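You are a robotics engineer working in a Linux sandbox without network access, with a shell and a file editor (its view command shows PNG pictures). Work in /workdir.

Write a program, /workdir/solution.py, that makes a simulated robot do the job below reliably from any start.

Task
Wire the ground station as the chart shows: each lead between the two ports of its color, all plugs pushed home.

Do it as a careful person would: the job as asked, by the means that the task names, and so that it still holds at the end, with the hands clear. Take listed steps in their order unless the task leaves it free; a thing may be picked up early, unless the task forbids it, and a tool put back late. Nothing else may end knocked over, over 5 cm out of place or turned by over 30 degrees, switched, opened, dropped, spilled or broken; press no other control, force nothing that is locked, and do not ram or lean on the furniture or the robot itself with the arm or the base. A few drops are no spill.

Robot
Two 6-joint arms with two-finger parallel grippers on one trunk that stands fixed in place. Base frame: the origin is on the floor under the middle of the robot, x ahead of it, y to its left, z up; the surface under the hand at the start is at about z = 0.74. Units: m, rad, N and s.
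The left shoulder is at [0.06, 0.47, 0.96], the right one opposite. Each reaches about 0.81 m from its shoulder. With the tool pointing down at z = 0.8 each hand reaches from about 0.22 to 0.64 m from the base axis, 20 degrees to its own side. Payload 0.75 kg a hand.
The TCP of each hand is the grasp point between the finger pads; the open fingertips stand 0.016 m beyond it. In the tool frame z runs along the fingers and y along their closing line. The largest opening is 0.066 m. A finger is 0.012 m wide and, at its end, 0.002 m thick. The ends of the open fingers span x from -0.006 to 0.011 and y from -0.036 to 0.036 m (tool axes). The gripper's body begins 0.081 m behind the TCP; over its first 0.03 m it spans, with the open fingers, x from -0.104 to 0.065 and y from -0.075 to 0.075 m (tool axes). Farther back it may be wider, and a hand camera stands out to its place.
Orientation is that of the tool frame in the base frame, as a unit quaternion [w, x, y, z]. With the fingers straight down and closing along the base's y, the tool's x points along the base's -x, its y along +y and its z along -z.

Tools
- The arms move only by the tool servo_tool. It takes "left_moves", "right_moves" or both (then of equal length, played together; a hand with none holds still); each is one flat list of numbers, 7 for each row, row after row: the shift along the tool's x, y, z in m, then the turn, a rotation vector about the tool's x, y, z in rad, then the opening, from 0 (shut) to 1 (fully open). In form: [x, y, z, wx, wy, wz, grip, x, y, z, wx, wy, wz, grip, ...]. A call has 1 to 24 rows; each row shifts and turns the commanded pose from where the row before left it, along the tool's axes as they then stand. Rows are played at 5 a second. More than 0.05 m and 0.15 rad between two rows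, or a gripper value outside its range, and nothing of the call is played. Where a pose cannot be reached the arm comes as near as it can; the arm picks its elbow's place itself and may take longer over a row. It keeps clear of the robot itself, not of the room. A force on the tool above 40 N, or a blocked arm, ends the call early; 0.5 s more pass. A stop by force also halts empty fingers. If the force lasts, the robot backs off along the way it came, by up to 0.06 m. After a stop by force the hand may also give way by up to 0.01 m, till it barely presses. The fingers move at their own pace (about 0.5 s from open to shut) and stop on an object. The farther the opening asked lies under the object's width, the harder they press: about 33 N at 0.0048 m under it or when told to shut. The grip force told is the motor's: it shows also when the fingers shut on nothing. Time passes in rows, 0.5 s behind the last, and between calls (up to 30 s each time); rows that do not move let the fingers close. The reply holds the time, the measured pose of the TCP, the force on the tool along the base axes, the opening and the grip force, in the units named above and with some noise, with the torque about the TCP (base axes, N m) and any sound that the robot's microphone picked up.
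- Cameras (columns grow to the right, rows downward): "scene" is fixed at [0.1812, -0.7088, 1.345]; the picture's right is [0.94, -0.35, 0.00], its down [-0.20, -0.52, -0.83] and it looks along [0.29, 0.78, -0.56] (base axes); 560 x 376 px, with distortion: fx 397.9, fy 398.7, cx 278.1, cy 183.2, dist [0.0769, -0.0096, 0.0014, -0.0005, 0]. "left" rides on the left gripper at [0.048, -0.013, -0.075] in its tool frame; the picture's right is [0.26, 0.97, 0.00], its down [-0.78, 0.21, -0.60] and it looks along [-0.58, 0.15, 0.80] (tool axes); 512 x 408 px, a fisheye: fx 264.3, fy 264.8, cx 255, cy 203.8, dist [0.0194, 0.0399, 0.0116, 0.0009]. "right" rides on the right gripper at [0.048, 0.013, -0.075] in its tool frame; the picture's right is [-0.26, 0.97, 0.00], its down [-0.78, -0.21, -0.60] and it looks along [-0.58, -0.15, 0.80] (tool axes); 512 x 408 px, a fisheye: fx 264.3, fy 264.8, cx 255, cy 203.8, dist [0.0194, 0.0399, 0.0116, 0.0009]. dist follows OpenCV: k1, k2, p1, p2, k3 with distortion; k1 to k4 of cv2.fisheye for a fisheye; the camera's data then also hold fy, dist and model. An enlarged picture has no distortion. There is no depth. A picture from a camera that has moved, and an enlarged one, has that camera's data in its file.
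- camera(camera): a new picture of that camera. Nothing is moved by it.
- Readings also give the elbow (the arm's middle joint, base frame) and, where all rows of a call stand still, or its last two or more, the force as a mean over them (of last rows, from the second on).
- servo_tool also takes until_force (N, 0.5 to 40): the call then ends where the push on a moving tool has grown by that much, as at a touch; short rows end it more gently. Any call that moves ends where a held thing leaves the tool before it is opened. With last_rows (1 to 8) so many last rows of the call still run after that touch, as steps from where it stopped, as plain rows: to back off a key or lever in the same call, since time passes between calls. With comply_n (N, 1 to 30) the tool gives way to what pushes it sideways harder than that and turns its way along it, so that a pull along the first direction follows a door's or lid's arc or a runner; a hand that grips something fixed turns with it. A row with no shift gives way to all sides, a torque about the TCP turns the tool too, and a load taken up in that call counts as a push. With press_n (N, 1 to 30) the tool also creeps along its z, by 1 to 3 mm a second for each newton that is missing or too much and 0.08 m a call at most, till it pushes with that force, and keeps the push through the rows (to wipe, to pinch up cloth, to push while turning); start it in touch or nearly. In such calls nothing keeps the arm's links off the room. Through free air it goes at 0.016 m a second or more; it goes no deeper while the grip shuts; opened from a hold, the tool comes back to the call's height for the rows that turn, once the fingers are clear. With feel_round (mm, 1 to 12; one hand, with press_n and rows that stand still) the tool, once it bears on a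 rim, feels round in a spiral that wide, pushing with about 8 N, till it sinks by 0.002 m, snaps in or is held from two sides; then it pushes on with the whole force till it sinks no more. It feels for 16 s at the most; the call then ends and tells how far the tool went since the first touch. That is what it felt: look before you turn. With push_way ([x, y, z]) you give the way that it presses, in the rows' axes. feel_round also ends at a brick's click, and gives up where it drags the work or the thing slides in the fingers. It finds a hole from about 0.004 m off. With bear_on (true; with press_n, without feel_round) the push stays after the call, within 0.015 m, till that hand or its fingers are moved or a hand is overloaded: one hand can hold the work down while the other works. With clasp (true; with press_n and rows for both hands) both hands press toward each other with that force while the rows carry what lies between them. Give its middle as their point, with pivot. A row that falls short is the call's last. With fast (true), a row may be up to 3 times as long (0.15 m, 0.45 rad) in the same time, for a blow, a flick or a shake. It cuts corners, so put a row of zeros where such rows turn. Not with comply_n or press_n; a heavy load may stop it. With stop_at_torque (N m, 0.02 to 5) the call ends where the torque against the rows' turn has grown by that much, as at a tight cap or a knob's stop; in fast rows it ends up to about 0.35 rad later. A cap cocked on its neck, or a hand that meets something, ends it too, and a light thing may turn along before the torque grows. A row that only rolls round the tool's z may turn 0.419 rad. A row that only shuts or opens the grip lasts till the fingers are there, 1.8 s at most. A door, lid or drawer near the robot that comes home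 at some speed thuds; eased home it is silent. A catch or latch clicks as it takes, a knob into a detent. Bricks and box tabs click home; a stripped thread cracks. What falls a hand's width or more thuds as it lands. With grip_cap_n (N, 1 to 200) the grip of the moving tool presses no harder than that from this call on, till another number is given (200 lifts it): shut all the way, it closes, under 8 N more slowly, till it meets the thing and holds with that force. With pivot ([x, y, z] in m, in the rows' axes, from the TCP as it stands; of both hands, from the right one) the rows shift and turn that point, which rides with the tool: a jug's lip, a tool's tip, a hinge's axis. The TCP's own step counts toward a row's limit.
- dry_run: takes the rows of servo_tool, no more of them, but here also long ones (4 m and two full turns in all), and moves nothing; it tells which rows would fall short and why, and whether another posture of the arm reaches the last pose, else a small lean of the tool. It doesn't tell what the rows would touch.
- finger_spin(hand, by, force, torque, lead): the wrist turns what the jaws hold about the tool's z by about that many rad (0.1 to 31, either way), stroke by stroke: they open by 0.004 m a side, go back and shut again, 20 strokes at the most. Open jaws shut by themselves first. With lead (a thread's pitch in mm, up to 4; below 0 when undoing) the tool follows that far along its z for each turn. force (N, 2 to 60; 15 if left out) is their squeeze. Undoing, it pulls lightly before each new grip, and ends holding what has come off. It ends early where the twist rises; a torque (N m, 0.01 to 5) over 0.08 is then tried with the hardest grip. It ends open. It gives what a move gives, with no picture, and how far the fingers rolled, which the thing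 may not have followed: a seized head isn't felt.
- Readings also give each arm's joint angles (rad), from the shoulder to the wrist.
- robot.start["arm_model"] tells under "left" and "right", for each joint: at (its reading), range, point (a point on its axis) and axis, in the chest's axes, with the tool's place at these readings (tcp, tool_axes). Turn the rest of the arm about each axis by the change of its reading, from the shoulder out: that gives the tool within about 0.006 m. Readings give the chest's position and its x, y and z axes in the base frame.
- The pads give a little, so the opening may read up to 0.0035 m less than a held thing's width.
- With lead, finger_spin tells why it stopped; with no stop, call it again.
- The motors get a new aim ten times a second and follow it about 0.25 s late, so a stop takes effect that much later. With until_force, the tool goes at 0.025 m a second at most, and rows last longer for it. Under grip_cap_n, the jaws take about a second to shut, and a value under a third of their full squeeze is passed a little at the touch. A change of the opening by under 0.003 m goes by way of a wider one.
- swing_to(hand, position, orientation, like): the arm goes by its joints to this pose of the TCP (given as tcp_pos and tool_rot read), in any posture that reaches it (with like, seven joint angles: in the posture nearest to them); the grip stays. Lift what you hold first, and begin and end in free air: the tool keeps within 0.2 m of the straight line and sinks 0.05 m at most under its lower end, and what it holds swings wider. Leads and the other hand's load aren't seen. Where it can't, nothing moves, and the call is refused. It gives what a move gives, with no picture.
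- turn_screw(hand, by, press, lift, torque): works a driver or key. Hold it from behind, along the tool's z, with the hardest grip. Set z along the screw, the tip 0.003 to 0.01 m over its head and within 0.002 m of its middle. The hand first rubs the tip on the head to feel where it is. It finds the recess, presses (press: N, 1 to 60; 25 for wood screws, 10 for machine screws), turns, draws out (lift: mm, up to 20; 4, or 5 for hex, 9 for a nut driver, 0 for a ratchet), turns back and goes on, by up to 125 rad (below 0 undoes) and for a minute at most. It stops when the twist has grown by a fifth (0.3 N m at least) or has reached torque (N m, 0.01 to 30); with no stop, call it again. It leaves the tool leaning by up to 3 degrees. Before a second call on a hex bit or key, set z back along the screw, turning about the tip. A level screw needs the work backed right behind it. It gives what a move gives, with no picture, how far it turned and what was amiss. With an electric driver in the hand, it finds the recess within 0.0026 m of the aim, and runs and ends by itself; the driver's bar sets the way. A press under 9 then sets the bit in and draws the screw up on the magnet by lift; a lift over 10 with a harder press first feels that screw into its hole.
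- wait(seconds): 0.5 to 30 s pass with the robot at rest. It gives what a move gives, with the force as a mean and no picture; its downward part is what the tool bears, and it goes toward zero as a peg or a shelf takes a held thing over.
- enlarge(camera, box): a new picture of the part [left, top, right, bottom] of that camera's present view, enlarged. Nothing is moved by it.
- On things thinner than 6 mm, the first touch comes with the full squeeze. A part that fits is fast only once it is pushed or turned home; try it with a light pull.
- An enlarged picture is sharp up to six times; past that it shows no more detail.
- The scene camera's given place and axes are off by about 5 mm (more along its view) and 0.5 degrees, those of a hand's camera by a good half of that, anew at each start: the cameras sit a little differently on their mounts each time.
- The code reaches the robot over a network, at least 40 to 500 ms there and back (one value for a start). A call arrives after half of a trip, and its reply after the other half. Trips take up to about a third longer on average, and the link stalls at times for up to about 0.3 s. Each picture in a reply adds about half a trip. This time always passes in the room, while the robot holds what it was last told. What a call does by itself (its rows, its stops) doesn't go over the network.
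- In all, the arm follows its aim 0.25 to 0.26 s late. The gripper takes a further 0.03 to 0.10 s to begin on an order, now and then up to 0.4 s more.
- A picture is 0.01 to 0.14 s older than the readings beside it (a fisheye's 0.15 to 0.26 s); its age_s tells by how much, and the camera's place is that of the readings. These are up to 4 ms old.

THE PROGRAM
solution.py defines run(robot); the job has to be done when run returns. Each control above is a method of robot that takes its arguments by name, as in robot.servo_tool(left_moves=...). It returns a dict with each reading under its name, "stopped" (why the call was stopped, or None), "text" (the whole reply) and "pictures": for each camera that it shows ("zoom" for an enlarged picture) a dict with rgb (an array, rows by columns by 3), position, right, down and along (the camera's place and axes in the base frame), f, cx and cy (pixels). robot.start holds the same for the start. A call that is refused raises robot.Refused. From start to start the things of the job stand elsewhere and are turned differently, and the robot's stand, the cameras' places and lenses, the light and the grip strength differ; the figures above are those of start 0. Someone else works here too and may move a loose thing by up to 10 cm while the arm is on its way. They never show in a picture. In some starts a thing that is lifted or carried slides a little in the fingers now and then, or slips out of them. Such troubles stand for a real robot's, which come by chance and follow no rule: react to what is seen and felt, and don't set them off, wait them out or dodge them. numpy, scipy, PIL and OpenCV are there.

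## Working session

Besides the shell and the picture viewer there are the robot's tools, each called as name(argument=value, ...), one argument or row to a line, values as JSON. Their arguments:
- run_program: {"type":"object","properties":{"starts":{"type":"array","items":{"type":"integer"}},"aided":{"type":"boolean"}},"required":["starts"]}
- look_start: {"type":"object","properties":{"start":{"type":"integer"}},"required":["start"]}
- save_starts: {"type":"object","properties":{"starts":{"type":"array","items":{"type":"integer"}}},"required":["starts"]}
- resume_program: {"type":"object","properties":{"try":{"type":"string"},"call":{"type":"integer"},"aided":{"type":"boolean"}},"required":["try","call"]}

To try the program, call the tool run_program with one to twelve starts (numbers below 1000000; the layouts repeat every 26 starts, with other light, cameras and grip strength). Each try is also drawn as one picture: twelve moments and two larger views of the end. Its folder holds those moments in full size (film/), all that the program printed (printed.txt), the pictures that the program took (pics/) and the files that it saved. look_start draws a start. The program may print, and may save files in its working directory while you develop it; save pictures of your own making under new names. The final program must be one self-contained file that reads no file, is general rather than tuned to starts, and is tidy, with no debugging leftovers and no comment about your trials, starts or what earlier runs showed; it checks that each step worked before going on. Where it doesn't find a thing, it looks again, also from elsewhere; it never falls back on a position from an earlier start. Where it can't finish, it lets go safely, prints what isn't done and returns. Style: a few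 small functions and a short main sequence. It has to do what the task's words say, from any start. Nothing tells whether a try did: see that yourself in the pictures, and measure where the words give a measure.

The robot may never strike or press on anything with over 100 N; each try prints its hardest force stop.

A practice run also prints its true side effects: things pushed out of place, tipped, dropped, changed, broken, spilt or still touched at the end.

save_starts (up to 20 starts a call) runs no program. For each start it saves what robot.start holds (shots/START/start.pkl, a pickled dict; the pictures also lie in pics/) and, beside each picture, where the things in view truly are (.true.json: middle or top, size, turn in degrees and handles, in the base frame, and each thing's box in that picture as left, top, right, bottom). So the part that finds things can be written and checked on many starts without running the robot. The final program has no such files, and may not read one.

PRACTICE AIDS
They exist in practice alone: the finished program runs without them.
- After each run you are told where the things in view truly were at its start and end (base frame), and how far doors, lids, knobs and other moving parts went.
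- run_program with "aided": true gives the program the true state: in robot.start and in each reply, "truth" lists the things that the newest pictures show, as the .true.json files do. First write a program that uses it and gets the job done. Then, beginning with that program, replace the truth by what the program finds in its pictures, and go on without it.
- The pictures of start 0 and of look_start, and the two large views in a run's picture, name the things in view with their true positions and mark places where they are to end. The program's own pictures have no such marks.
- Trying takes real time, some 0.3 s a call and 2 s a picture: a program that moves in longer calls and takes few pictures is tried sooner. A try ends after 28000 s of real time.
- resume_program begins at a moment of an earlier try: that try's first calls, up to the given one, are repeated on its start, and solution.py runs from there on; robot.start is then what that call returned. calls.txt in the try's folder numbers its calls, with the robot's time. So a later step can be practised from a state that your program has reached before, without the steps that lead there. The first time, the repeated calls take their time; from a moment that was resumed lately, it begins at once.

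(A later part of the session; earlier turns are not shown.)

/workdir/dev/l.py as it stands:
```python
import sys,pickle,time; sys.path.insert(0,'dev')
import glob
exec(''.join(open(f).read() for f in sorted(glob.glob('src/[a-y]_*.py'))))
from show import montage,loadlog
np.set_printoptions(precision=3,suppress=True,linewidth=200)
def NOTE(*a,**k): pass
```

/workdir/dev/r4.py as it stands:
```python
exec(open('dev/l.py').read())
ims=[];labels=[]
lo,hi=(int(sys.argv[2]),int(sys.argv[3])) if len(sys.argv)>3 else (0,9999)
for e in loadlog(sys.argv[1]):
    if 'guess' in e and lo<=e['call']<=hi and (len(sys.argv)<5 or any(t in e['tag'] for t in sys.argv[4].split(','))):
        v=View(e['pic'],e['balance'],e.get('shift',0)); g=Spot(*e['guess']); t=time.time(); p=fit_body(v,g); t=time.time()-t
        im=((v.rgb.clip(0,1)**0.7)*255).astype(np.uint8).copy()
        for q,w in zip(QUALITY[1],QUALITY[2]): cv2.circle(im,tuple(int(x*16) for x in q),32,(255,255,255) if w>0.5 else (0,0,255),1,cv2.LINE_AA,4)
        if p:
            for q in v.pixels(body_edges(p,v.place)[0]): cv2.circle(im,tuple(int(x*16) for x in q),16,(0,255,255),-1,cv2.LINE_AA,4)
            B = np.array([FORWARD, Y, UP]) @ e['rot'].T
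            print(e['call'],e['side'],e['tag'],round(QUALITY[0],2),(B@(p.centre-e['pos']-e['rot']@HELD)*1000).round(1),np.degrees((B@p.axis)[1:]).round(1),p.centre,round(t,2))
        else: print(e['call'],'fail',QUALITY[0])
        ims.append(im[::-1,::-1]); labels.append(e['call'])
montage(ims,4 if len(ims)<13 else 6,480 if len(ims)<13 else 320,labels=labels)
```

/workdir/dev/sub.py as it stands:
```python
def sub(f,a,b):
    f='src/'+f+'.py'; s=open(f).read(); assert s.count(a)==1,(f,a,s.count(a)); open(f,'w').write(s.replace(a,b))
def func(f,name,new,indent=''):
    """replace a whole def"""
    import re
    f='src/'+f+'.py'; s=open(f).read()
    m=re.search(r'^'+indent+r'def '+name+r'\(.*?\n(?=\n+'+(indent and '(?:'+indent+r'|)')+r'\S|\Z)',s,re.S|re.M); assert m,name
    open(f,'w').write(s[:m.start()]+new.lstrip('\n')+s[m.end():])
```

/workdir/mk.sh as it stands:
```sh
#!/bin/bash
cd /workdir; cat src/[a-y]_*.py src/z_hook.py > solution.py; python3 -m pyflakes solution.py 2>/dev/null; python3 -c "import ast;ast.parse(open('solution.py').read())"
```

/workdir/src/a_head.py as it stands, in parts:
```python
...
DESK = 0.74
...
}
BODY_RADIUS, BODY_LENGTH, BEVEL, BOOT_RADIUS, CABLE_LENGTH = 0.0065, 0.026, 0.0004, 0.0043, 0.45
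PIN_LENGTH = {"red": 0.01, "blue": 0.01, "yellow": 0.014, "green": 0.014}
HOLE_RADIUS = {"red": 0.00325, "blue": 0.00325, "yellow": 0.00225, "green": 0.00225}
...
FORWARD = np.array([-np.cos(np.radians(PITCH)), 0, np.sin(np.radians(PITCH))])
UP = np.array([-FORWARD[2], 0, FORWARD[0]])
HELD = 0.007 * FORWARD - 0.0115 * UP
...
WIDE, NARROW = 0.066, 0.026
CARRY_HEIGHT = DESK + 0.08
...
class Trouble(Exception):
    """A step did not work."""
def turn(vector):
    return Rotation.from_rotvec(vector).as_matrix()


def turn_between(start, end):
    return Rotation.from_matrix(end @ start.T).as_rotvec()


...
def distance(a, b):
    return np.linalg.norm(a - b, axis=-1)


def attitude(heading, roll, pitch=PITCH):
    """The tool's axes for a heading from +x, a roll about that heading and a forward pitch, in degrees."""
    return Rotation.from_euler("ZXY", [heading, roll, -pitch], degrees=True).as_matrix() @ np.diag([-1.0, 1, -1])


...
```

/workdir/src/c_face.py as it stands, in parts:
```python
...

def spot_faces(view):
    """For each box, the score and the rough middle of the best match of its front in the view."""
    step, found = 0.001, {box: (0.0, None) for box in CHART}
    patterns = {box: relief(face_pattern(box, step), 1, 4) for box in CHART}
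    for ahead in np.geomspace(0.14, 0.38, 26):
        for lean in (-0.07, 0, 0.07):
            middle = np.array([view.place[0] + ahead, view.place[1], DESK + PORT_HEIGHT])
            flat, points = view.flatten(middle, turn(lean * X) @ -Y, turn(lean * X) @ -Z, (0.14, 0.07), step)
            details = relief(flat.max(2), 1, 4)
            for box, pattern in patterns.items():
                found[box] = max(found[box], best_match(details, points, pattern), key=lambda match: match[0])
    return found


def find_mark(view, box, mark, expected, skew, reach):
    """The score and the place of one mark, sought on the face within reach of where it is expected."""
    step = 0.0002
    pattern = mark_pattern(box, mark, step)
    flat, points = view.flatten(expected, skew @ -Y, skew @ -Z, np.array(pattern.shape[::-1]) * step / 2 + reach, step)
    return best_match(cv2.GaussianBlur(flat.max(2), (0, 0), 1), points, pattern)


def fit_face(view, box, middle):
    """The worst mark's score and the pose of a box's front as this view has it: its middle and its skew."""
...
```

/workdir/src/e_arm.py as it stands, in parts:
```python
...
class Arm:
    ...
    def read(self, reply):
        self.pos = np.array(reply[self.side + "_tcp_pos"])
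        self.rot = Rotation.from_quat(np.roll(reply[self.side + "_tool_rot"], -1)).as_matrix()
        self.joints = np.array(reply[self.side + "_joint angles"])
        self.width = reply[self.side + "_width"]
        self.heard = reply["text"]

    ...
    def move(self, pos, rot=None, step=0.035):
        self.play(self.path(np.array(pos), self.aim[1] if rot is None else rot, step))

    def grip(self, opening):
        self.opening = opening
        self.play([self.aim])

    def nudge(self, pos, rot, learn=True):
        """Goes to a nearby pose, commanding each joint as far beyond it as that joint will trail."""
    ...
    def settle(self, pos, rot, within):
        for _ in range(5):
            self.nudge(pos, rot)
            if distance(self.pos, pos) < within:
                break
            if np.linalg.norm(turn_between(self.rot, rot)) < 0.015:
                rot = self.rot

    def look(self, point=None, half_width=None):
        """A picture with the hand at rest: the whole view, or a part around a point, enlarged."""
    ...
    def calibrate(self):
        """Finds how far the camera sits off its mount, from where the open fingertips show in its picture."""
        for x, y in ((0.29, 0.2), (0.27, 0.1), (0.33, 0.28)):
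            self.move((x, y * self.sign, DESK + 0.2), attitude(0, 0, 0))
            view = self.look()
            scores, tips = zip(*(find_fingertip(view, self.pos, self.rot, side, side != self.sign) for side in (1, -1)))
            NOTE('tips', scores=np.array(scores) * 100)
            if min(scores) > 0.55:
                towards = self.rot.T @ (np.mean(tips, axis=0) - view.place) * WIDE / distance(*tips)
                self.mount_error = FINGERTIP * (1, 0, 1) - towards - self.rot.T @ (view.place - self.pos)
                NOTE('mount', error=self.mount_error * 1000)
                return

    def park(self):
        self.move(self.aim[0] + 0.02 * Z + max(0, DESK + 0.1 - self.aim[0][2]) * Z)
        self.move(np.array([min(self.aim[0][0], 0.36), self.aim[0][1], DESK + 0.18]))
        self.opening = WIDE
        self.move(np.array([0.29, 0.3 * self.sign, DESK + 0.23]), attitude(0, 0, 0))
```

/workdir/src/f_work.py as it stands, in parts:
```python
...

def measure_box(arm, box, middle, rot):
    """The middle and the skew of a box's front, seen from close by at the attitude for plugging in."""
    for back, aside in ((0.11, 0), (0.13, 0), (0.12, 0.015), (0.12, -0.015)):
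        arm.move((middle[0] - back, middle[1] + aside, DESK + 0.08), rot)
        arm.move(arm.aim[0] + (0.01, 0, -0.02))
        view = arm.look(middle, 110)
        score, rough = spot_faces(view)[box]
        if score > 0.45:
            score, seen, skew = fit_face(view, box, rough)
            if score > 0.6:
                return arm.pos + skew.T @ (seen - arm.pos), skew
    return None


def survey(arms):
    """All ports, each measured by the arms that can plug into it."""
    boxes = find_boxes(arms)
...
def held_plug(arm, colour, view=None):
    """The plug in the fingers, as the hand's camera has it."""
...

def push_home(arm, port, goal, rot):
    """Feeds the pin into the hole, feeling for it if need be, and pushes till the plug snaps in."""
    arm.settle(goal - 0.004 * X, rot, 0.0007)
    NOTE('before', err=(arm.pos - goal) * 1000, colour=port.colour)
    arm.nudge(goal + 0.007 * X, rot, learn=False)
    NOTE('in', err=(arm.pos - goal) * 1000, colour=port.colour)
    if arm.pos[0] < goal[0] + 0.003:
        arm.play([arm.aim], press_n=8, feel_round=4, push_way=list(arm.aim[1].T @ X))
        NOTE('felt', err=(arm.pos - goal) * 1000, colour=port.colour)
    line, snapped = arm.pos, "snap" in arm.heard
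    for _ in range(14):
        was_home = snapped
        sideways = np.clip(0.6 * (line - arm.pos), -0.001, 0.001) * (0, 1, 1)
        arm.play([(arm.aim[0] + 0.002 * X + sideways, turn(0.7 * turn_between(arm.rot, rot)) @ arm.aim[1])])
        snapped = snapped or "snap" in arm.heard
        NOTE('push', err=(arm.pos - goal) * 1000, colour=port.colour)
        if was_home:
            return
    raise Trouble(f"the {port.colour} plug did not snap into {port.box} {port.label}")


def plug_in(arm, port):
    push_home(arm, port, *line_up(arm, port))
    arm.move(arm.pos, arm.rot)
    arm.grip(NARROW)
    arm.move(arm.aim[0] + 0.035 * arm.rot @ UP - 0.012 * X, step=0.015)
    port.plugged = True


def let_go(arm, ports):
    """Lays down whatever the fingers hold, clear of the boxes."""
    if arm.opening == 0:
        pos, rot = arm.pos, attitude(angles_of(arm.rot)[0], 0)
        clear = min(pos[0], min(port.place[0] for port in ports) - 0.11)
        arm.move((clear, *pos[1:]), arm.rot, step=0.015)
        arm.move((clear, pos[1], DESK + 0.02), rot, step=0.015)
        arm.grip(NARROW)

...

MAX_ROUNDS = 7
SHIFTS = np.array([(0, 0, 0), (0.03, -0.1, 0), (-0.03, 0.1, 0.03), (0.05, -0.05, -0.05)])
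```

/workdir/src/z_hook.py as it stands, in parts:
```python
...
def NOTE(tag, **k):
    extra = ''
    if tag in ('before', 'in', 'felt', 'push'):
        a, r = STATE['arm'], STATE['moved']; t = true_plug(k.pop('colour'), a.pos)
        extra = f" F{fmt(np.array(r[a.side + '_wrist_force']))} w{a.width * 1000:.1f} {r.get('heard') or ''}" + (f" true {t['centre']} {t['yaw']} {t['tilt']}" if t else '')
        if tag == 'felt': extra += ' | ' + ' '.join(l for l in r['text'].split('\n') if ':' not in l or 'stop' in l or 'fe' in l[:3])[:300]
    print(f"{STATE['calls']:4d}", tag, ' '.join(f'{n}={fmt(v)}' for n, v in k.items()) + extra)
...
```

View /workdir/v/g.png

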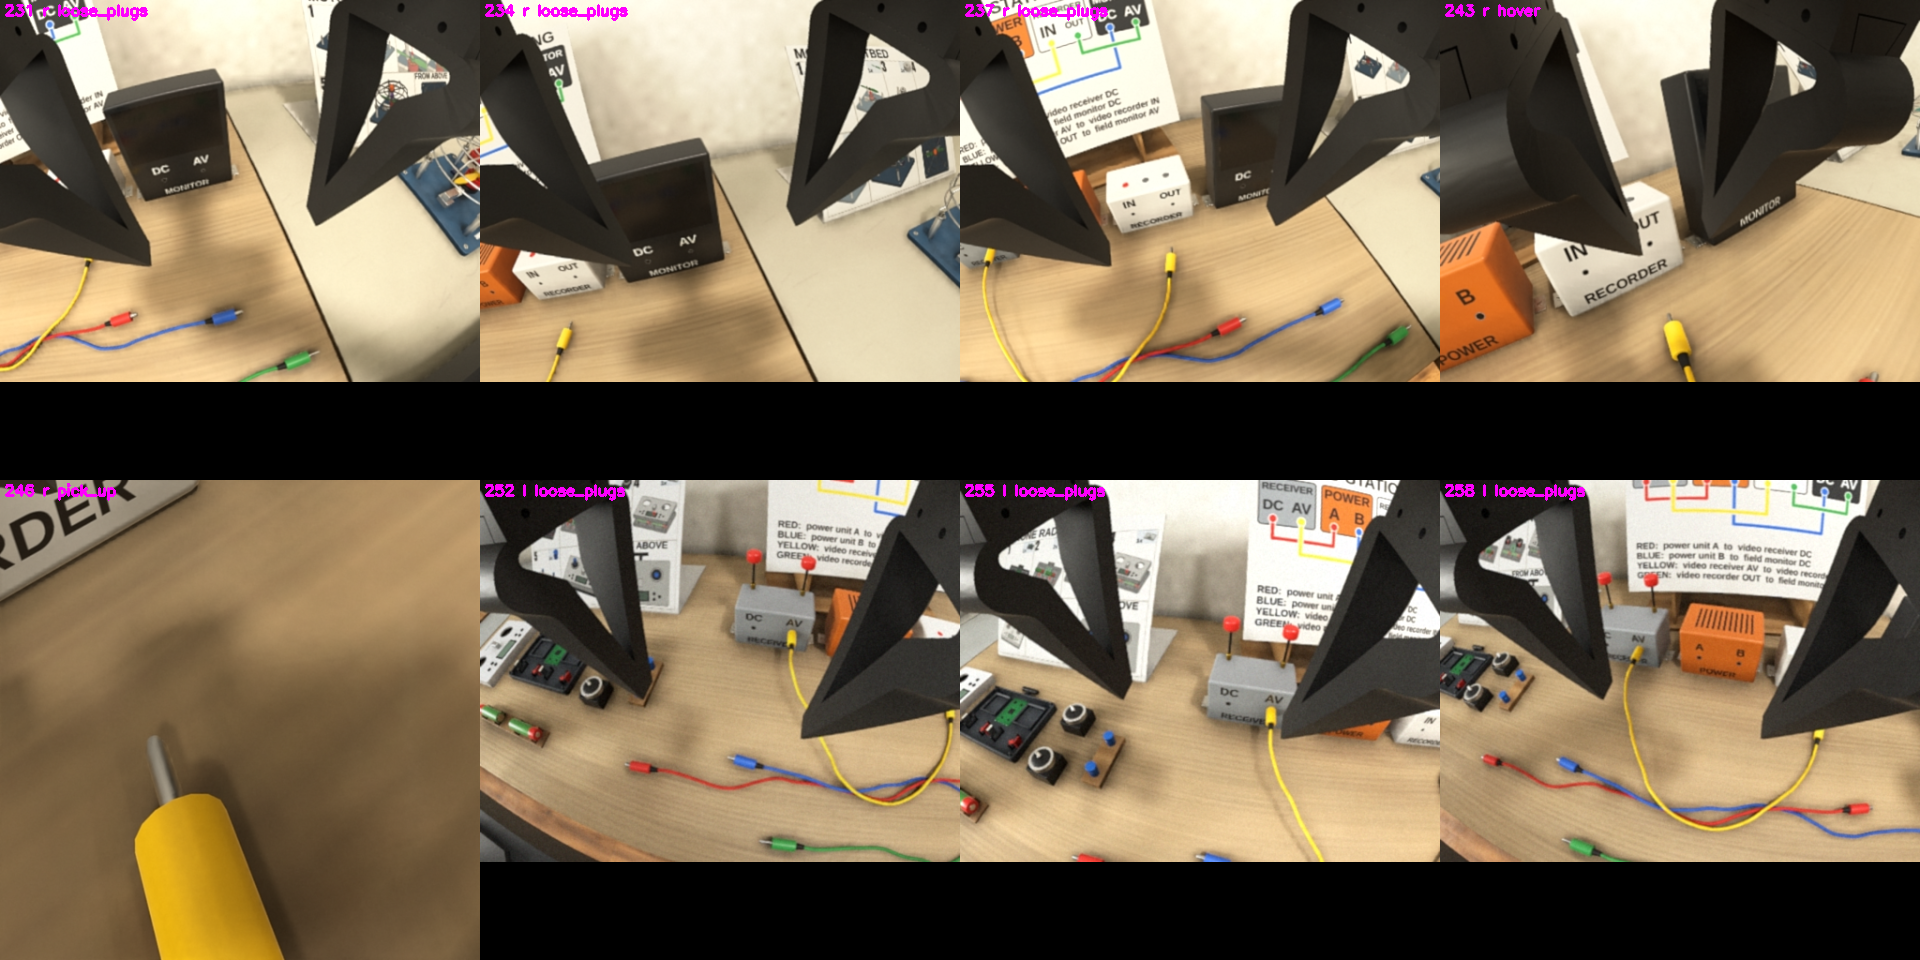

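```bash
cd /workdir; python3 - <<'E'
exec(open('/workdir/dev/sub.py').read())
sub('a_head','0.0004, 0.0043, 0.45','0.0004, 0.00375, 0.45')
func('e_arm','play','''
    def play(self, poses):
        for first in range(0, len(poses), 24):
            rows = []
            for pos, rot in poses[first:first + 24]:
                last_pos, last_rot = self.aim
                rows += [*last_rot.T @ (pos - last_pos), *last_rot.T @ turn_between(last_rot, rot), self.opening / WIDE]
                self.aim = pos, rot
            reply = self.robot.servo_tool(**{self.side + "_moves": [float(number) for number in rows]})
            self.read(reply)
            if reply["stopped"] or "out of reach" in reply["text"]:
                self.aim = self.pos, self.rot
                raise Trouble(f"the {self.side} arm did not get through: {reply['stopped'] or 'out of reach'}")
''','    ')
sub('e_arm','''attitude(0, 0, 0))

''' if False else '''        self.move(np.array([0.29, 0.3 * self.sign, DESK + 0.23]), attitude(0, 0, 0))
''','''        self.move(np.array([0.29, 0.3 * self.sign, DESK + 0.23]), attitude(0, 0, 0))
        if distance(self.pos, self.aim[0]) > 0.01:
            NOTE('resync', off=(self.pos - self.aim[0]) * 1000)
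            self.aim = self.pos, self.rot
''')
func('f_work','measure_box','''
def measure_box(arm, box, middle, rot):
    """The middle and the skew of a box's front, as the arm has them where it will line a plug up."""
    for back, aside in ((0.11, 0), (0.13, 0), (0.12, 0.015), (0.12, -0.015)):
        arm.move((middle[0] - back, middle[1] + aside, DESK + 0.08), rot)
        score, rough = spot_faces(arm.look(middle, 110))[box]
        if score > 0.45:
            arm.move(rough - 0.055 * X - rot @ HELD * (0, 1, 1), rot, step=0.02)
            view = arm.look(rough, 135)
            score, seen, skew = fit_face(view, box, spot_faces(view, 0.11)[box][1])
            NOTE('box', box=box, arm=arm.side, score=score, seen=seen, rough=(seen - rough) * 1000, skew=np.degrees(turn_between(np.eye(3), skew)))
            arm.move(arm.aim[0] + (-0.05, 0, 0.02))
            if score > 0.6:
                return arm.pos + skew.T @ (seen - arm.pos), skew
    return None
''')
sub('f_work','''            arm.move(arm.aim[0] + (-0.05, 0, 0.02))
            if score > 0.6:
                return arm.pos + skew.T @ (seen - arm.pos), skew
''','''            place = arm.pos + skew.T @ (seen - arm.pos)
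            arm.move(arm.aim[0] + (-0.05, 0, 0.02))
            if score > 0.6:
                return place, skew
''')
sub('c_face','def spot_faces(view):','def spot_faces(view, nearest=0.14):')
sub('c_face','np.geomspace(0.14, 0.38, 26)','np.geomspace(nearest, 2.7 * nearest, 26)')
func('f_work','line_up','''
def line_up(arm, port, rot):
    """Holds the plug before its port. Returns the tool's pose for the pin to touch the hole, pointing straight in."""
    place, skew, _ = port.views[arm]
    pin = BODY_LENGTH / 2 + PIN_LENGTH[port.colour]
    goal = place - pin * X - rot @ HELD
    for attempt in range(5):
        viewpoint = goal - (0.018 + 0.002 * attempt) * X - 0.004 * arm.sign * rot[:, 1]
        arm.move(viewpoint - 0.01 * X, rot)
        arm.settle(viewpoint, rot, 0.002)
        view = arm.look(arm.pos + arm.rot @ (HELD + 0.012 * FORWARD), 60)
        plug = held_plug(arm, port.colour, view)
        score, hole = find_mark(view, port.box, HOLE_RADIUS[port.colour], arm.pos + skew @ (place - arm.pos), skew, 0.008)
        if score > 0.55:
            place = arm.pos + skew.T @ (hole - arm.pos)
        correction = turn(np.cross(plug.axis, skew @ X))
        rot, goal = correction @ arm.rot, place - skew.T @ correction @ (plug.centre + pin * plug.axis - arm.pos)
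        NOTE('line', score=score, turn=np.degrees(turn_between(arm.rot, rot)), off=(goal - 0.018 * X - 0.004 * arm.sign * rot[:, 1] - arm.pos) * 1000, hole=(place - port.views[arm][0]) * 1000)
        if score > 0.55 and plug.axis @ skew @ X > np.cos(np.radians(2.5)) and distance(goal - 0.02 * X, arm.pos) < 0.01:
            return goal, rot
    raise Trouble(f"the port {port.box} {port.label} did not show in front of the plug")
''')
func('f_work','push_home','''
def push_home(arm, goal, rot, colour):
    """Feeds the pin into the hole in short steps and pushes on. Tells whether the plug snapped in."""
    for short in (0.011, 0.008, 0.005, 0.002):
        arm.nudge(goal - short * X, rot)
        NOTE('before', err=(arm.pos - goal) * 1000, colour=colour)
    line, start = goal, arm.aim[0][0] - arm.pos[0]
    while True:
        inside = arm.pos[0] > goal[0] + 0.004
        line = (line + arm.pos) / 2 if inside else line
        sideways = np.clip(0.7 * (line - arm.pos), -0.0012, 0.0012) * (0, 1, 1)
        snapped = "snap" in arm.heard
        arm.play([(arm.aim[0] + 0.0025 * X + sideways, turn(0.7 * turn_between(arm.rot, rot)) @ arm.aim[1])])
        NOTE('push', err=(arm.pos - goal) * 1000, lead=(arm.aim[0][0] - arm.pos[0] - start) * 1000, colour=colour)
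        if snapped or ("snap" not in arm.heard and arm.aim[0][0] - arm.pos[0] - start > (0.028 if inside else 0.008)):
            return snapped
''')
func('f_work','plug_in','''
def plug_in(arm, port):
    """Carries the held plug to its port and pushes it home. After a miss it backs off, looks again and aims a little aside."""
    place, _, rot = port.views[arm]
    arm.move((min(arm.aim[0][0], place[0] - 0.11), arm.aim[0][1], CARRY_HEIGHT))
    arm.move((place[0] - 0.11, place[1], CARRY_HEIGHT), rot)
    for offset in (0 * Z, 0 * Z, -Z, Z, Y, -Y):
        goal, rot = line_up(arm, port, rot)
        if push_home(arm, goal + 0.002 * offset, rot, port.colour):
            arm.move(arm.pos, arm.rot)
            arm.grip(NARROW)
            port.plugged = True
            return arm.move(arm.aim[0] + 0.035 * arm.rot @ UP - 0.012 * X, step=0.015)
        arm.move(goal - 0.02 * X, rot, step=0.008)
    raise Trouble(f"the {port.colour} plug did not snap into {port.box} {port.label}")
''')
sub('f_work','MAX_ROUNDS = 7','MAX_ROUNDS = 14')
E
./mk.sh
```

```text
(no output)
```

run_program(
  starts=[0,13],
  aided=true,
)

```text
start 0: the program ran to its end; ended at 870 s after 888 calls; force stops 2, the hardest at 40 N; side effects: none; picture: runs/016_start0/film.png
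truly, at the start (base frame, m): red lead middle [0.43, 0.129, 0.744]; red plug middle [0.488, 0.363, 0.746], turned 177.0 degrees; red plug middle [0.369, -0.104, 0.746], turned 178.0 degrees; blue lead middle [0.315, -0.03, 0.743]; blue plug middle [0.33, 0.217, 0.746], turned 177.0 degrees; blue plug middle [0.303, -0.277, 0.746], turned 177.0 degrees; yellow lead middle [0.439, -0.002, 0.743]; yellow plug middle [0.417, 0.247, 0.746], turned -179.0 degrees; yellow plug middle [0.458, -0.251, 0.746], turned -176.0 degrees; green lead middle [0.284, 0.059, 0.743]; green plug middle [0.311, 0.308, 0.746], turned 174.0 degrees; green plug middle [0.256, -0.189, 0.746], turned 174.0 degrees; blue stick end middle [0.395, 0.415, 0.759], turned -90.0 degrees; blue stick end middle [0.445, 0.415, 0.759], turned -90.0 degrees; peg block middle [0.42, 0.415, 0.747], turned -90.0 degrees; wiring chart middle [0.706, 0.129, 0.923], turned -89.0 degrees
truly, at the end (base frame, m): red lead middle [0.365, 0.168, 0.75]; red plug middle [0.426, 0.307, 0.746], turned 101.0 degrees; red plug middle [0.517, 0.115, 0.78], turned -87.0 degrees; blue lead middle [0.378, -0.057, 0.75]; blue plug middle [0.304, 0.172, 0.747], turned -156.0 degrees; blue plug middle [0.517, -0.21, 0.78], turned -90.0 degrees; yellow lead middle [0.399, 0.088, 0.76]; yellow plug middle [0.519, 0.21, 0.78], turned 91.0 degrees; yellow plug middle [0.519, -0.04, 0.78], turned -91.0 degrees; green lead middle [0.364, -0.11, 0.751]; green plug middle [0.287, 0.125, 0.746], turned -170.0 degrees; green plug middle [0.519, -0.27, 0.78], turned -90.0 degrees; blue stick end middle [0.395, 0.415, 0.759], turned -90.0 degrees; peg block middle [0.42, 0.415, 0.747], turned -90.0 degrees; blue stick end middle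 [0.445, 0.415, 0.759], turned -90.0 degrees; stick gimbal middle [0.38, 0.485, 0.762], turned -90.0 degrees
sh err=[17.0 -0.4 -0.8] lead=6.40 F[-17.8 -14.7 9.5] w10.8  true [0.519, -0.04, 0.78] -90.0 90
 833 handle colour=green at=[0.269 -0.182 0.746] port=MONITORAV arm=right
 839   fit q=0.89 tool=[9.4 -4.7 -34.0] yaw_pitch=[0.8 -0.3] w=25.90 true=([0.256, -0.19, 0.746], 174.0, 90)
 844   fit q=0.89 tool=[-1.1 -1.2 -15.8] yaw_pitch=[0.0 -0.6] w=25.90 true=([0.256, -0.19, 0.746], 174.0, 90)
 848   down at=[0.7 0.3 1.6] turn=[-0.3 -0.1 -0.2] F=[-1.6 -3.8 3.6]
 849   down at=[0.7 0.4 1.5] turn=[-0.4 -0.2 -0.3] F=[-3.0 -3.7 10.5]
 851   shut at=[0.5 3.8 1.0] turn=[-0.1 -0.5 -0.2] w=10.80
 854   fit q=0.75 tool=[-0.1 0.4 -0.2] yaw_pitch=[-1.3 2.2] w=10.80 true=([0.26, -0.175, 0.784], -179.0, 94)
 864   fit q=0.71 tool=[-0.9 0.3 -0.3] yaw_pitch=[-1.3 2.4] w=10.80 true=([0.482, -0.267, 0.779], -95.0, 89)
 864 line score=0.89 turn=[-0.1 -0.4 3.1] off=[2.7 0.9 1.3] hole=[-0.0 0.0 0.8]
 868   fit q=0.71 tool=[-1.3 0.3 -0.1] yaw_pitch=[-1.2 2.4] w=10.80 true=([0.483, -0.264, 0.781], -93.0, 89)
 868 line score=0.92 turn=[-0.0 -0.4 0.8] off=[2.5 -1.9 -1.0] hole=[-0.0 0.0 0.8]
 869 before err=[-12.8 -0.2 -1.1] F[-1.8 -0.8 0.6] w10.8  true [0.491, -0.27, 0.779] -92.0 89
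 870 before err=[-7.3 0.5 0.7] F[-2.3 -0.7 1.1] w10.8  true [0.496, -0.269, 0.781] -90.0 89
 871 before err=[-4.8 0.3 0.4] F[-2.5 -1.9 1.0] w10.8  true [0.499, -0.27, 0.781] -90.0 89
 872 before err=[-2.6 0.2 0.2] F[-2.9 -0.8 0.9] w10.8  true [0.501, -0.27, 0.781] -92.0 89
 873 push err=[-0.3 -0.4 0.2] lead=0.20 F[-2.6 -1.5 0.0] w10.8  true [0.503, -0.27, 0.78] -92.0 89
 874 push err=[2.9 -0.3 0.1] lead=-0.50 F[-2.6 -1.7 1.7] w10.8  true [0.506, -0.27, 0.78] -92.0 89
 875 push err=[3.8 -0.1 -0.4] lead=1.10 F[-5.2 -2.0 3.1] w10.8  true [0.507, -0.27, 0.78] -92.0 89
 876 push err=[4.3 -0.1 -0.4] lead=3.10 F[-8.6 -3.2 4.5] w10.8  true [0.507, -0.27, 0.78] -93.0 88
 877 push err=[8.7 -0.3 0.4] lead=1.20 F[-4.8 -2.3 2.4] w10.8  true [0.511, -0.27, 0.78] -91.0 89
 878 push err=[10.5 -0.6 0.2] lead=1.90 F[-6.8 -1.0 3.3] w10.8  true [0.513, -0.27, 0.78] -90.0 90
 879 push err=[11.8 -0.5 -0.1] lead=3.10 F[-12.6 -4.2 7.1] w10.8  true [0.515, -0.27, 0.78] -90.0 90
 880 push err=[13.3 -0.3 0.1] lead=4.10 F[-11.2 -3.2 6.6] w10.8  true [0.516, -0.27, 0.78] -91.0 89
 881 push err=[16.5 -0.7 0.2] lead=3.40 F[-12.6 -4.7 7.5] w10.8 snap true [0.519, -0.27, 0.78] -90.0 89
 882 push err=[17.0 -0.9 0.1] lead=5.40 F[-16.1 -5.4 9.5] w10.8  true [0.519, -0.27, 0.78] -90.0 90
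not plugged in: ['RECEIVER DC', 'POWER B', 'RECORDER OUT']

start 13: the program ran to its end; ended at 608 s after 611 calls; force stops 0; side effects: none; picture: runs/016_start13/film.png
truly, at the start (base frame, m): red lead middle [0.349, 0.025, 0.743]; red plug middle [0.317, 0.27, 0.746], turned -173.0 degrees; red plug middle [0.381, -0.219, 0.746], turned -175.0 degrees; blue lead middle [0.36, 0.045, 0.744]; blue plug middle [0.424, 0.284, 0.746], turned 169.0 degrees; blue plug middle [0.313, -0.194, 0.746], turned 178.0 degrees; yellow lead middle [0.41, -0.093, 0.743]; yellow plug middle [0.411, 0.157, 0.746], turned 175.0 degrees; yellow plug middle [0.419, -0.343, 0.746], turned -178.0 degrees; green lead middle [0.273, -0.076, 0.743]; green plug middle [0.241, 0.172, 0.746], turned -173.0 degrees; green plug middle [0.304, -0.324, 0.746], turned -173.0 degrees; blue stick end middle [0.395, 0.365, 0.759], turned -90.0 degrees; blue stick end middle [0.445, 0.365, 0.759], turned -90.0 degrees; peg block middle [0.42, 0.365, 0.747], turned -90.0 degrees; wiring chart middle [0.715, 0.043, 0.923], turned -80.0 degrees
truly, at the end (base frame, m): red lead middle [0.409, 0.028, 0.751]; red plug middle [0.517, 0.22, 0.78], turned 90.0 degrees; red plug middle [0.381, -0.217, 0.746], turned -171.0 degrees; blue lead middle [0.404, -0.123, 0.761]; blue plug middle [0.517, 0.005, 0.779], turned 93.0 degrees; blue plug middle [0.517, -0.26, 0.78], turned -89.0 degrees; yellow lead middle [0.399, 0.03, 0.76]; yellow plug middle [0.519, 0.16, 0.78], turned 90.0 degrees; yellow plug middle [0.519, -0.09, 0.78], turned -89.0 degrees; green lead middle [0.392, -0.233, 0.758]; green plug middle [0.519, -0.15, 0.78], turned 90.0 degrees; green plug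 middle [0.519, -0.32, 0.78], turned -88.0 degrees; wiring chart middle [0.715, 0.043, 0.923], turned -80.0 degrees
le=[0.0 0.0 0.0]
 560 before err=[-10.8 -1.2 0.5] F[-2.0 -1.7 0.2] w10.9  true [0.493, -0.151, 0.781] 86.0 89
 561 before err=[-8.8 0.5 -0.8] F[-2.6 -2.8 1.6] w10.9  true [0.495, -0.15, 0.78] 86.0 89
 562 before err=[-5.8 0.3 -0.9] F[-2.6 -1.5 1.7] w10.9  true [0.498, -0.15, 0.78] 86.0 89
 563 before err=[-2.1 0.4 -0.1] F[-2.1 -1.4 1.0] w10.9  true [0.501, -0.149, 0.781] 87.0 89
 564 push err=[0.6 0.4 1.1] lead=-0.20 F[-2.5 -1.1 -0.4] w10.9  true [0.504, -0.15, 0.782] 87.0 89
 565 push err=[3.1 -0.1 -0.5] lead=-0.20 F[-2.1 -2.5 0.5] w10.9  true [0.507, -0.15, 0.78] 86.0 89
 566 push err=[5.4 0.4 -0.3] lead=-0.00 F[-5.1 -3.4 3.3] w10.9  true [0.509, -0.15, 0.781] 86.0 89
 567 push err=[6.5 0.4 -0.3] lead=1.40 F[-6.2 -4.0 3.7] w10.9  true [0.51, -0.15, 0.781] 86.0 89
 568 push err=[8.8 -0.1 -0.3] lead=1.60 F[-6.9 -4.5 3.3] w10.9  true [0.512, -0.15, 0.78] 87.0 89
 569 push err=[10.0 -0.1 -0.4] lead=2.90 F[-9.0 -5.6 4.4] w10.9  true [0.513, -0.15, 0.781] 86.0 89
 570 push err=[11.2 0.3 -0.6] lead=4.20 F[-11.6 -7.7 5.9] w10.9  true [0.514, -0.15, 0.78] 86.0 89
 571 push err=[11.7 0.5 -1.2] lead=6.20 F[-13.2 -8.3 6.8] w10.9  true [0.515, -0.149, 0.78] 89.0 90
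 572 push err=[13.7 0.3 -1.5] lead=6.70 F[-11.2 -5.9 5.2] w10.9  true [0.517, -0.15, 0.78] 91.0 91
 573 push err=[15.8 0.4 -1.5] lead=7.10 F[-15.0 -8.6 7.9] w10.9 snap true [0.519, -0.15, 0.78] 92.0 91
 574 push err=[16.0 0.5 -1.6] lead=9.40 F[-19.0 -9.7 10.0] w10.9  true [0.519, -0.15, 0.78] 92.0 91
Traceback (most recent call last):
  File "solution.py", line 862, in run
    try: _run(Proxy(robot))
         ~~~~^^^^^^^^^^^^^^
  File "solution.py", line 807, in run
    plugs = [plug for plug in loose_plugs(arms, ports, SHIFTS[misses]) if port_for(plug, ports)]
                              ~~~~~~~~~~~^^^^^^^^^^^^^^^^^^^^^^^^^^^^^
  File "solution.py", line 546, in loose_plugs
    arm.move(np.array([x, middle + y * arm.sign, DESK + 0.23]) + shift * (1, arm.sign, 1), attitude(0, 0, pitch))
    ~~~~~~~~^^^^^^^^^^^^^^^^^^^^^^^^^^^^^^^^^^^^^^^^^^^^^^^^^^^^^^^^^^^^^^^^^^^^^^^^^^^^^^^^^^^^^^^^^^^^^^^^^^^^^
  File "solution.py", line 416, in move
    self.play(self.path(np.array(pos), self.aim[1] if rot is None else rot, step))
    ~~~~~~~~~^^^^^^^^^^^^^^^^^^^^^^^^^^^^^^^^^^^^^^^^^^^^^^^^^^^^^^^^^^^^^^^^^^^^^
  File "solution.py", line 405, in play
    raise Trouble(f"the {self.side} arm did not get through: {reply['stopped'] or 'out of reach'}")
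<run_path>.Trouble: the left arm did not get through: out of reach
```

```bash
cd /workdir; cat > dev/s.sh <<'E'
#!/bin/bash
# compact summary of a run
grep -vE '^ *[0-9]+ (  down|  shut|before|tips)' runs/$1/printed.txt | awk '/ push /{last=$0; if(index($0,"snap")) {print $0; last=""; skip=1} else if(skip){last=""}; next} {if(last!="")print last; last=""; skip=0; print}' | cut -c1-150
E
chmod +x dev/s.sh; dev/s.sh 016_start0 | grep -v ' fit q'; echo;  dev/s.sh 016_start13 | grep -v ' fit q' | head -60
```

```text
   3 mount error=[0.4 0.5 0.3]
   9 mount error=[-0.5 4.5 -0.6]
  42 box box=RECEIVER arm=left score=0.87 seen=[0.529 0.243 0.779] rough=[2.0 0.1 -0.4] skew=[-1.0 0.5 1.2]
  49 box box=POWER arm=left score=0.82 seen=[0.529 0.088 0.778] rough=[0.9 -0.3 0.4] skew=[-1.4 0.7 -0.2]
  56 box box=RECORDER arm=left score=0.60 seen=[0.530 -0.068 0.779] rough=[-3.2 0.7 2.6] skew=[-1.2 1.0 0.4]
  66 box box=MONITOR arm=right score=0.81 seen=[0.525 -0.226 0.783] rough=[-2.3 -1.0 -0.3] skew=[2.0 -1.6 1.1]
  73 box box=RECORDER arm=right score=0.85 seen=[0.524 -0.057 0.784] rough=[1.8 -1.5 -0.9] skew=[1.6 -1.2 -0.2]
 101 handle colour=red at=[0.480 0.357 0.747] port=RECEIVERDC arm=None
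 101 tug arm=left at=[0.474 0.290 0.746] angles=[75.0 -20.0 30.0] end=[0.380 0.240 0.747]
 149 handle colour=red at=[0.480 0.356 0.747] port=RECEIVERDC arm=None
 149 tug arm=left at=[0.474 0.284 0.746] angles=[75.1 -20.0 30.0] end=[0.380 0.240 0.747]
the left arm did not get through: stopped in row 1 (left hand): the force on the tool passed its limit at 40 N (the readings are from after the stop);
 192 handle colour=yellow at=[0.473 -0.244 0.747] port=RECORDERIN arm=None
 192 tug arm=left at=[0.474 -0.103 0.746] angles=[-84.8 30.0 30.0] end=[0.380 -0.040 0.747]
 241 handle colour=yellow at=[0.473 -0.241 0.747] port=RECORDERIN arm=None
 241 tug arm=left at=[0.474 -0.102 0.746] angles=[-85.1 30.0 30.0] end=[0.380 -0.040 0.747]
 289 handle colour=yellow at=[0.473 -0.238 0.747] port=RECORDERIN arm=None
 289 tug arm=left at=[0.474 -0.104 0.746] angles=[-86.0 30.0 30.0] end=[0.380 -0.040 0.747]
 335 handle colour=yellow at=[0.475 -0.233 0.747] port=RECORDERIN arm=None
 335 tug arm=left at=[0.472 -0.104 0.746] angles=[-86.6 30.0 30.0] end=[0.380 -0.040 0.747]
 385 handle colour=yellow at=[0.476 -0.232 0.747] port=RECORDERIN arm=None
 385 tug arm=right at=[0.472 -0.109 0.746] angles=[-87.3 30.0 30.0] end=[0.340 -0.080 0.747]
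the yellow cable lies out of reach
 415 handle colour=yellow at=[0.476 -0.232 0.747] port=RECORDERIN arm=None
 415 tug arm=right at=[0.469 -0.146 0.746] angles=[-90.6 30.0 30.0] end=[0.380 -0.120 0.747]
 466 handle colour=red at=[0.371 -0.111 0.747] port=POWERA arm=left
 493 line score=0.93 turn=[-0.0 -0.1 -1.2] off=[2.2 -0.1 2.9] hole=[0.0 -0.2 0.4]
 505 push err=[12.3 0.0 -1.2] lead=5.50 F[-9.7 6.9 5.1] w10.8 snap true [0.516, 0.116, 0.78] -89.0 91
 536 handle colour=yellow at=[0.402 0.262 0.746] port=RECEIVERAV arm=left
 565 line score=0.97 turn=[-0.1 3.0 0.8] off=[-1.3 -2.0 0.6] hole=[0.0 0.2 -0.2]
 569 line score=0.97 turn=[0.0 -0.3 -0.1] off=[2.5 -0.9 0.2] hole=[0.0 0.0 -0.2]
 582 push err=[15.0 0.6 -0.4] lead=5.40 F[-10.7 5.8 7.5] w10.8 snap true [0.518, 0.21, 0.78] 87.0 89
 613 handle colour=red at=[0.466 0.380 0.747] port=RECEIVERDC arm=left
 636 line score=0.97 turn=[-0.0 1.1 0.4] off=[-3.3 -1.4 5.3] hole=[0.0 0.6 0.0]
 661 push err=[23.9 1.5 -11.2] lead=26.50 F[-35.6 9.7 11.1] w10.8  true [0.516, 0.271, 0.775] 136.0 107
the left arm did not get through: stopped in row 1 (left hand): the force on the tool passed its limit at 40 N (the readings are from after the stop);
 692 handle colour=blue at=[0.313 -0.274 0.746] port=MONITORDC arm=right
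 719 line score=0.93 turn=[-0.1 0.0 2.4] off=[-0.4 0.5 1.8] hole=[0.0 0.0 0.8]
 730 push err=[11.9 -0.5 0.3] lead=3.50 F[-11.1 -5.2 7.7] w10.8 snap true [0.516, -0.21, 0.78] -91.0 89
 761 handle colour=yellow at=[0.408 -0.173 0.746] port=RECORDERIN arm=right
 789 line score=0.83 turn=[-0.0 -0.2 0.9] off=[2.8 -0.6 0.8] hole=[0.0 -0.6 0.2]
 802 push err=[15.6 -0.6 -0.7] lead=5.30 F[-10.8 -10.0 5.8] w10.8 snap true [0.518, -0.04, 0.78] -91.0 90
 833 handle colour=green at=[0.269 -0.182 0.746] port=MONITORAV arm=right
 864 line score=0.89 turn=[-0.1 -0.4 3.1] off=[2.7 0.9 1.3] hole=[-0.0 0.0 0.8]
 868 line score=0.92 turn=[-0.0 -0.4 0.8] off=[2.5 -1.9 -1.0] hole=[-0.0 0.0 0.8]
 881 push err=[16.5 -0.7 0.2] lead=3.40 F[-12.6 -4.7 7.5] w10.8 snap true [0.519, -0.27, 0.78] -90.0 89
not plugged in: ['RECEIVER DC', 'POWER B', 'RECORDER OUT']

   3 mount error=[-3.3 1.7 4.9]
   9 mount error=[0.4 -1.1 -0.3]
  42 box box=RECEIVER arm=left score=0.86 seen=[0.536 0.201 0.779] rough=[-1.8 -4.5 0.2] skew=[0.3 0.5 2.7]
  49 box box=POWER arm=left score=0.80 seen=[0.536 0.046 0.778] rough=[3.6 -4.0 -2.1] skew=[0.2 1.3 2.2]
  59 box box=MONITOR arm=right score=0.82 seen=[0.530 -0.288 0.780] rough=[-2.7 -0.0 1.2] skew=[0.2 -0.3 1.4]
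  66 box box=RECORDER arm=right score=0.86 seen=[0.530 -0.118 0.780] rough=[-2.2 -0.9 1.0] skew=[-0.1 0.1 0.5]
  73 box box=POWER arm=right score=0.80 seen=[0.529 0.037 0.780] rough=[0.3 -0.4 -1.1] skew=[-0.0 -0.5 0.5]
 101 handle colour=yellow at=[0.420 -0.339 0.747] port=RECORDERIN arm=right
 127 line score=0.87 turn=[0.0 -0.9 2.3] off=[1.1 0.7 0.7] hole=[0.0 0.0 0.0]
 141 push err=[15.9 0.1 -1.2] lead=6.60 F[-11.0 -6.5 5.0] w10.9 snap true [0.519, -0.09, 0.78] -90.0 90
 172 handle colour=blue at=[0.416 0.296 0.746] port=POWERB arm=left
 202 line score=0.93 turn=[-0.0 2.1 1.4] off=[0.5 -0.6 2.0] hole=[0.0 -0.8 -0.2]
 206 line score=0.93 turn=[0.0 -0.1 0.1] off=[2.4 0.1 -1.1] hole=[0.0 -0.8 -0.4]
 218 push err=[9.7 -1.3 -1.7] lead=8.60 F[-12.1 9.5 3.4] w10.9 snap true [0.516, 0.005, 0.779] 94.0 93
 249 handle colour=yellow at=[0.414 0.215 0.747] port=RECEIVERAV arm=left
 275 line score=0.97 turn=[0.0 -0.0 2.5] off=[-1.7 -0.7 2.1] hole=[0.0 0.0 0.0]
 288 push err=[14.3 -0.6 -1.3] lead=5.60 F[-10.2 5.3 5.0] w10.9 snap true [0.518, 0.16, 0.78] 90.0 91
 319 handle colour=blue at=[0.316 -0.235 0.746] port=MONITORDC arm=right
 346 line score=0.91 turn=[0.0 -0.8 2.1] off=[-2.1 -0.5 1.6] hole=[0.0 -0.2 -0.4]
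 357 push err=[10.9 0.1 -0.2] lead=4.10 F[-10.0 -4.3 5.7] w10.9 snap true [0.516, -0.26, 0.78] -89.0 90
 388 handle colour=red at=[0.312 0.281 0.746] port=RECEIVERDC arm=left
 414 line score=0.98 turn=[-0.0 0.8 1.6] off=[0.6 0.3 3.7] hole=[0.0 0.2 0.0]
 425 push err=[9.0 -0.4 -0.7] lead=5.60 F[-10.7 4.6 4.0] w10.9 snap true [0.515, 0.22, 0.78] 88.0 89
 456 handle colour=green at=[0.306 -0.321 0.746] port=MONITORAV arm=right
 483 line score=0.88 turn=[0.0 -0.6 1.4] off=[-2.5 -0.0 0.4] hole=[0.0 0.0 -0.2]
 498 push err=[15.9 -0.3 -1.8] lead=10.20 F[-15.7 -3.8 6.0] w10.9 snap true [0.519, -0.32, 0.779] -86.0 92
 529 handle colour=green at=[0.252 0.067 0.746] port=RECORDEROUT arm=right
 559 line score=0.87 turn=[0.0 -0.3 0.3] off=[2.7 -0.4 0.6] hole=[0.0 0.0 0.0]
 573 push err=[15.8 0.4 -1.5] lead=7.10 F[-15.0 -8.6 7.9] w10.9 snap true [0.519, -0.15, 0.78] 92.0 91
Traceback (most recent call last):
  File "solution.py", line 862, in run
    try: _run(Proxy(robot))
         ~~~~^^^^^^^^^^^^^^
  File "solution.py", line 807, in run
    plugs = [plug for plug in loose_plugs(arms, ports, SHIFTS[misses]) if port_for(plug, ports)]
                              ~~~~~~~~~~~^^^^^^^^^^^^^^^^^^^^^^^^^^^^^
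  File "solution.py", line 546, in loose_plugs
    arm.move(np.array([x, middle + y * arm.sign, DESK + 0.23]) + shift * (1, arm.sign, 1), attitude(0, 0, pitch))
    ~~~~~~~~^^^^^^^^^^^^^^^^^^^^^^^^^^^^^^^^^^^^^^^^^^^^^^^^^^^^^^^^^^^^^^^^^^^^^^^^^^^^^^^^^^^^^^^^^^^^^^^^^^^^^
  File "solution.py", line 416, in move
    self.play(self.path(np.array(pos), self.aim[1] if rot is None else rot, step))
    ~~~~~~~~~^^^^^^^^^^^^^^^^^^^^^^^^^^^^^^^^^^^^^^^^^^^^^^^^^^^^^^^^^^^^^^^^^^^^^
  File "solution.py", line 405, in play
    raise Trouble(f"the {self.side} arm did not get through: {reply['stopped'] or 'out of reach'}")
<run_path>.Trouble: the left arm did not get through: out of reach
```

```bash
cd /workdir; awk '$1>=101 && $1<=290' runs/016_start0/printed.txt | cut -c1-150;  awk '$1>=613 && $1<=692' runs/016_start0/printed.txt | cut -c1-150; grep -n "did not get" runs/016_start0/printed.txt | cut -c1-600; python3 dev/show.py 5 380 016_start0 101 200 hover,tug; cp v/g.png v/g1.png; python3 dev/r4.py 016_start0 613 692
```

```text
 101 handle colour=red at=[0.480 0.357 0.747] port=RECEIVERDC arm=None
 101 tug arm=left at=[0.474 0.290 0.746] angles=[75.0 -20.0 30.0] end=[0.380 0.240 0.747]
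 115   down at=[0.2 -0.1 3.6] turn=[0.6 -0.2 -0.0] F=[-6.0 3.2 8.8]
 117   shut at=[-1.0 -1.5 0.3] turn=[0.5 -0.7 -0.4] w=0.00
 149 handle colour=red at=[0.480 0.356 0.747] port=RECEIVERDC arm=None
 149 tug arm=left at=[0.474 0.284 0.746] angles=[75.1 -20.0 30.0] end=[0.380 0.240 0.747]
 161   down at=[-0.5 -0.5 3.3] turn=[0.1 0.0 -0.0] F=[-8.1 1.5 8.9]
 192 handle colour=yellow at=[0.473 -0.244 0.747] port=RECORDERIN arm=None
 192 tug arm=left at=[0.474 -0.103 0.746] angles=[-84.8 30.0 30.0] end=[0.380 -0.040 0.747]
 207   down at=[-0.1 1.0 6.9] turn=[-0.1 -0.3 -0.0] F=[-1.2 0.9 0.4]
 209   shut at=[-0.4 1.9 5.0] turn=[-0.3 -0.3 -0.1] w=0.00
 241 handle colour=yellow at=[0.473 -0.241 0.747] port=RECORDERIN arm=None
 241 tug arm=left at=[0.474 -0.102 0.746] angles=[-85.1 30.0 30.0] end=[0.380 -0.040 0.747]
 255   down at=[3.7 1.5 6.2] turn=[-0.6 -0.3 -0.3] F=[-5.0 6.3 5.0]
 257   shut at=[4.7 1.6 3.9] turn=[-1.0 -0.2 -0.2] w=0.00
 289 handle colour=yellow at=[0.473 -0.238 0.747] port=RECORDERIN arm=None
 289 tug arm=left at=[0.474 -0.104 0.746] angles=[-86.0 30.0 30.0] end=[0.380 -0.040 0.747]
 613 handle colour=red at=[0.466 0.380 0.747] port=RECEIVERDC arm=left
 619   fit q=0.89 tool=[3.2 2.4 -41.6] yaw_pitch=[-0.6 0.6] w=25.90 true=([0.474, 0.387, 0.746], 175.0, 90)
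 622   fit q=0.91 tool=[1.8 2.1 -16.3] yaw_pitch=[-0.5 0.1] w=25.90 true=([0.474, 0.387, 0.746], 175.0, 90)
 625   down at=[-0.5 -0.7 6.9] turn=[0.4 0.2 0.1] F=[-13.1 0.6 19.4]
 627   shut at=[-1.1 -4.8 2.5] turn=[0.4 -0.7 -0.1] w=11.60
 630   fit q=0.78 tool=[1.7 1.2 -4.9] yaw_pitch=[0.6 0.9] w=11.60 true=([0.462, 0.375, 0.778], 177.0, 90)
 636   fit q=0.75 tool=[3.3 0.6 -5.0] yaw_pitch=[0.9 0.7] w=11.60 true=([0.49, 0.267, 0.775], -85.0, 89)
 636 line score=0.97 turn=[-0.0 1.1 0.4] off=[-3.3 -1.4 5.3] hole=[0.0 0.6 0.0]
 637 before err=[-10.7 -0.2 1.4] F[0.1 -0.3 -2.2] w11.6  true [0.494, 0.27, 0.782] -79.0 89
 638 before err=[-8.2 0.2 -0.7] F[-2.7 0.3 1.3] w11.6  true [0.496, 0.271, 0.78] -75.0 88
 639 before err=[-5.2 -0.2 -0.2] F[-3.0 2.3 0.4] w11.6  true [0.499, 0.27, 0.781] -75.0 88
 640 before err=[-2.1 -0.5 0.2] F[-2.9 0.8 0.7] w11.6  true [0.502, 0.27, 0.781] -75.0 88
 641 push err=[0.2 0.3 -0.7] lead=0.20 F[-2.3 1.1 0.3] w11.6  true [0.504, 0.271, 0.78] -74.0 88
 642 push err=[2.8 -0.2 0.3] lead=0.10 F[-2.9 1.9 0.8] w11.6  true [0.507, 0.27, 0.781] -70.0 88
 643 push err=[4.4 -0.4 0.1] lead=1.00 F[-4.3 1.7 2.2] w11.6  true [0.509, 0.27, 0.781] -69.0 88
 644 push err=[5.5 -0.2 0.1] lead=2.40 F[-5.5 2.0 3.9] w11.6  true [0.51, 0.27, 0.781] -68.0 88
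 645 push err=[6.8 -0.2 -0.5] lead=3.60 F[-8.6 2.7 3.2] w11.6  true [0.511, 0.27, 0.781] -77.0 89
 646 push err=[7.5 -0.1 -1.8] lead=5.40 F[-9.5 3.5 4.4] w11.6  true [0.511, 0.27, 0.779] -105.0 91
 647 push err=[8.2 -0.1 -2.3] lead=7.20 F[-11.4 2.9 4.6] w11.6  true [0.512, 0.27, 0.779] -112.0 92
 648 push err=[8.6 0.0 -2.8] lead=9.30 F[-13.3 5.0 4.4] w11.6  true [0.512, 0.27, 0.779] -134.0 93
 649 push err=[9.4 0.1 -4.0] lead=11.00 F[-13.3 2.5 3.2] w11.6  true [0.513, 0.27, 0.778] -159.0 96
 650 push err=[10.5 0.2 -5.2] lead=12.40 F[-16.7 4.2 4.6] w11.3  true [0.514, 0.27, 0.777] -177.0 99
 651 push err=[10.9 0.3 -5.6] lead=14.50 F[-18.6 5.9 4.7] w11.3  true [0.514, 0.27, 0.777] 175.0 100
 652 push err=[11.8 1.0 -6.9] lead=16.10 F[-21.1 4.3 5.0] w11.1  true [0.515, 0.271, 0.776] 162.0 103
 653 push err=[12.1 1.0 -7.3] lead=18.30 F[-22.2 7.6 4.8] w11.1  true [0.515, 0.271, 0.775] 159.0 104
 654 push err=[12.6 1.1 -7.7] lead=20.30 F[-23.0 6.4 5.8] w11.1  true [0.515, 0.271, 0.775] 155.0 105
 655 push err=[13.6 1.1 -8.8] lead=21.80 F[-25.6 8.0 8.1] w10.8  true [0.516, 0.271, 0.774] 148.0 107
 656 push err=[15.0 1.1 -9.0] lead=22.90 F[-27.3 8.6 8.2] w10.8  true [0.516, 0.271, 0.774] 144.0 107
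 657 push err=[16.5 1.3 -9.6] lead=23.90 F[-31.1 9.6 9.0] w11.1  true [0.516, 0.271, 0.774] 142.0 108
 658 push err=[17.6 1.4 -9.8] lead=25.30 F[-33.4 9.8 9.7] w11.1  true [0.516, 0.271, 0.774] 139.0 107
 659 push err=[20.6 1.3 -10.6] lead=24.80 F[-32.4 10.2 10.1] w11.1  true [0.516, 0.271, 0.774] 138.0 107
 660 push err=[21.2 1.3 -10.7] lead=26.70 F[-33.2 10.6 8.6] w10.8  true [0.516, 0.271, 0.774] 137.0 107
 661 push err=[23.9 1.5 -11.2] lead=26.50 F[-35.6 9.7 11.1] w10.8  true [0.516, 0.271, 0.775] 136.0 107
 692 handle colour=blue at=[0.313 -0.274 0.746] port=MONITORDC arm=right
17:the left arm did not get through: stopped in row 1 (left hand): the force on the tool passed its limit at 40 N (the readings are from after the stop); the commanded pose is now the measured one
121:the left arm did not get through: stopped in row 1 (left hand): the force on the tool passed its limit at 40 N (the readings are from after the stop); the commanded pose is now the measured one
619 left pick_up 0.89 [  3.2   2.4 -41.6] [-0.6  0.6] [0.471 0.388 0.743] 0.09
622 left pick_up 0.91 [  1.8   2.1 -16.3] [-0.5  0.1] [0.471 0.389 0.743] 0.06
630 left held_plug 0.78 [ 1.7  1.2 -4.9] [0.6 0.9] [0.458 0.376 0.774] 0.07
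636 left line_up 0.75 [ 3.3  0.6 -5. ] [0.9 0.7] [0.491 0.27  0.773] 0.07
```

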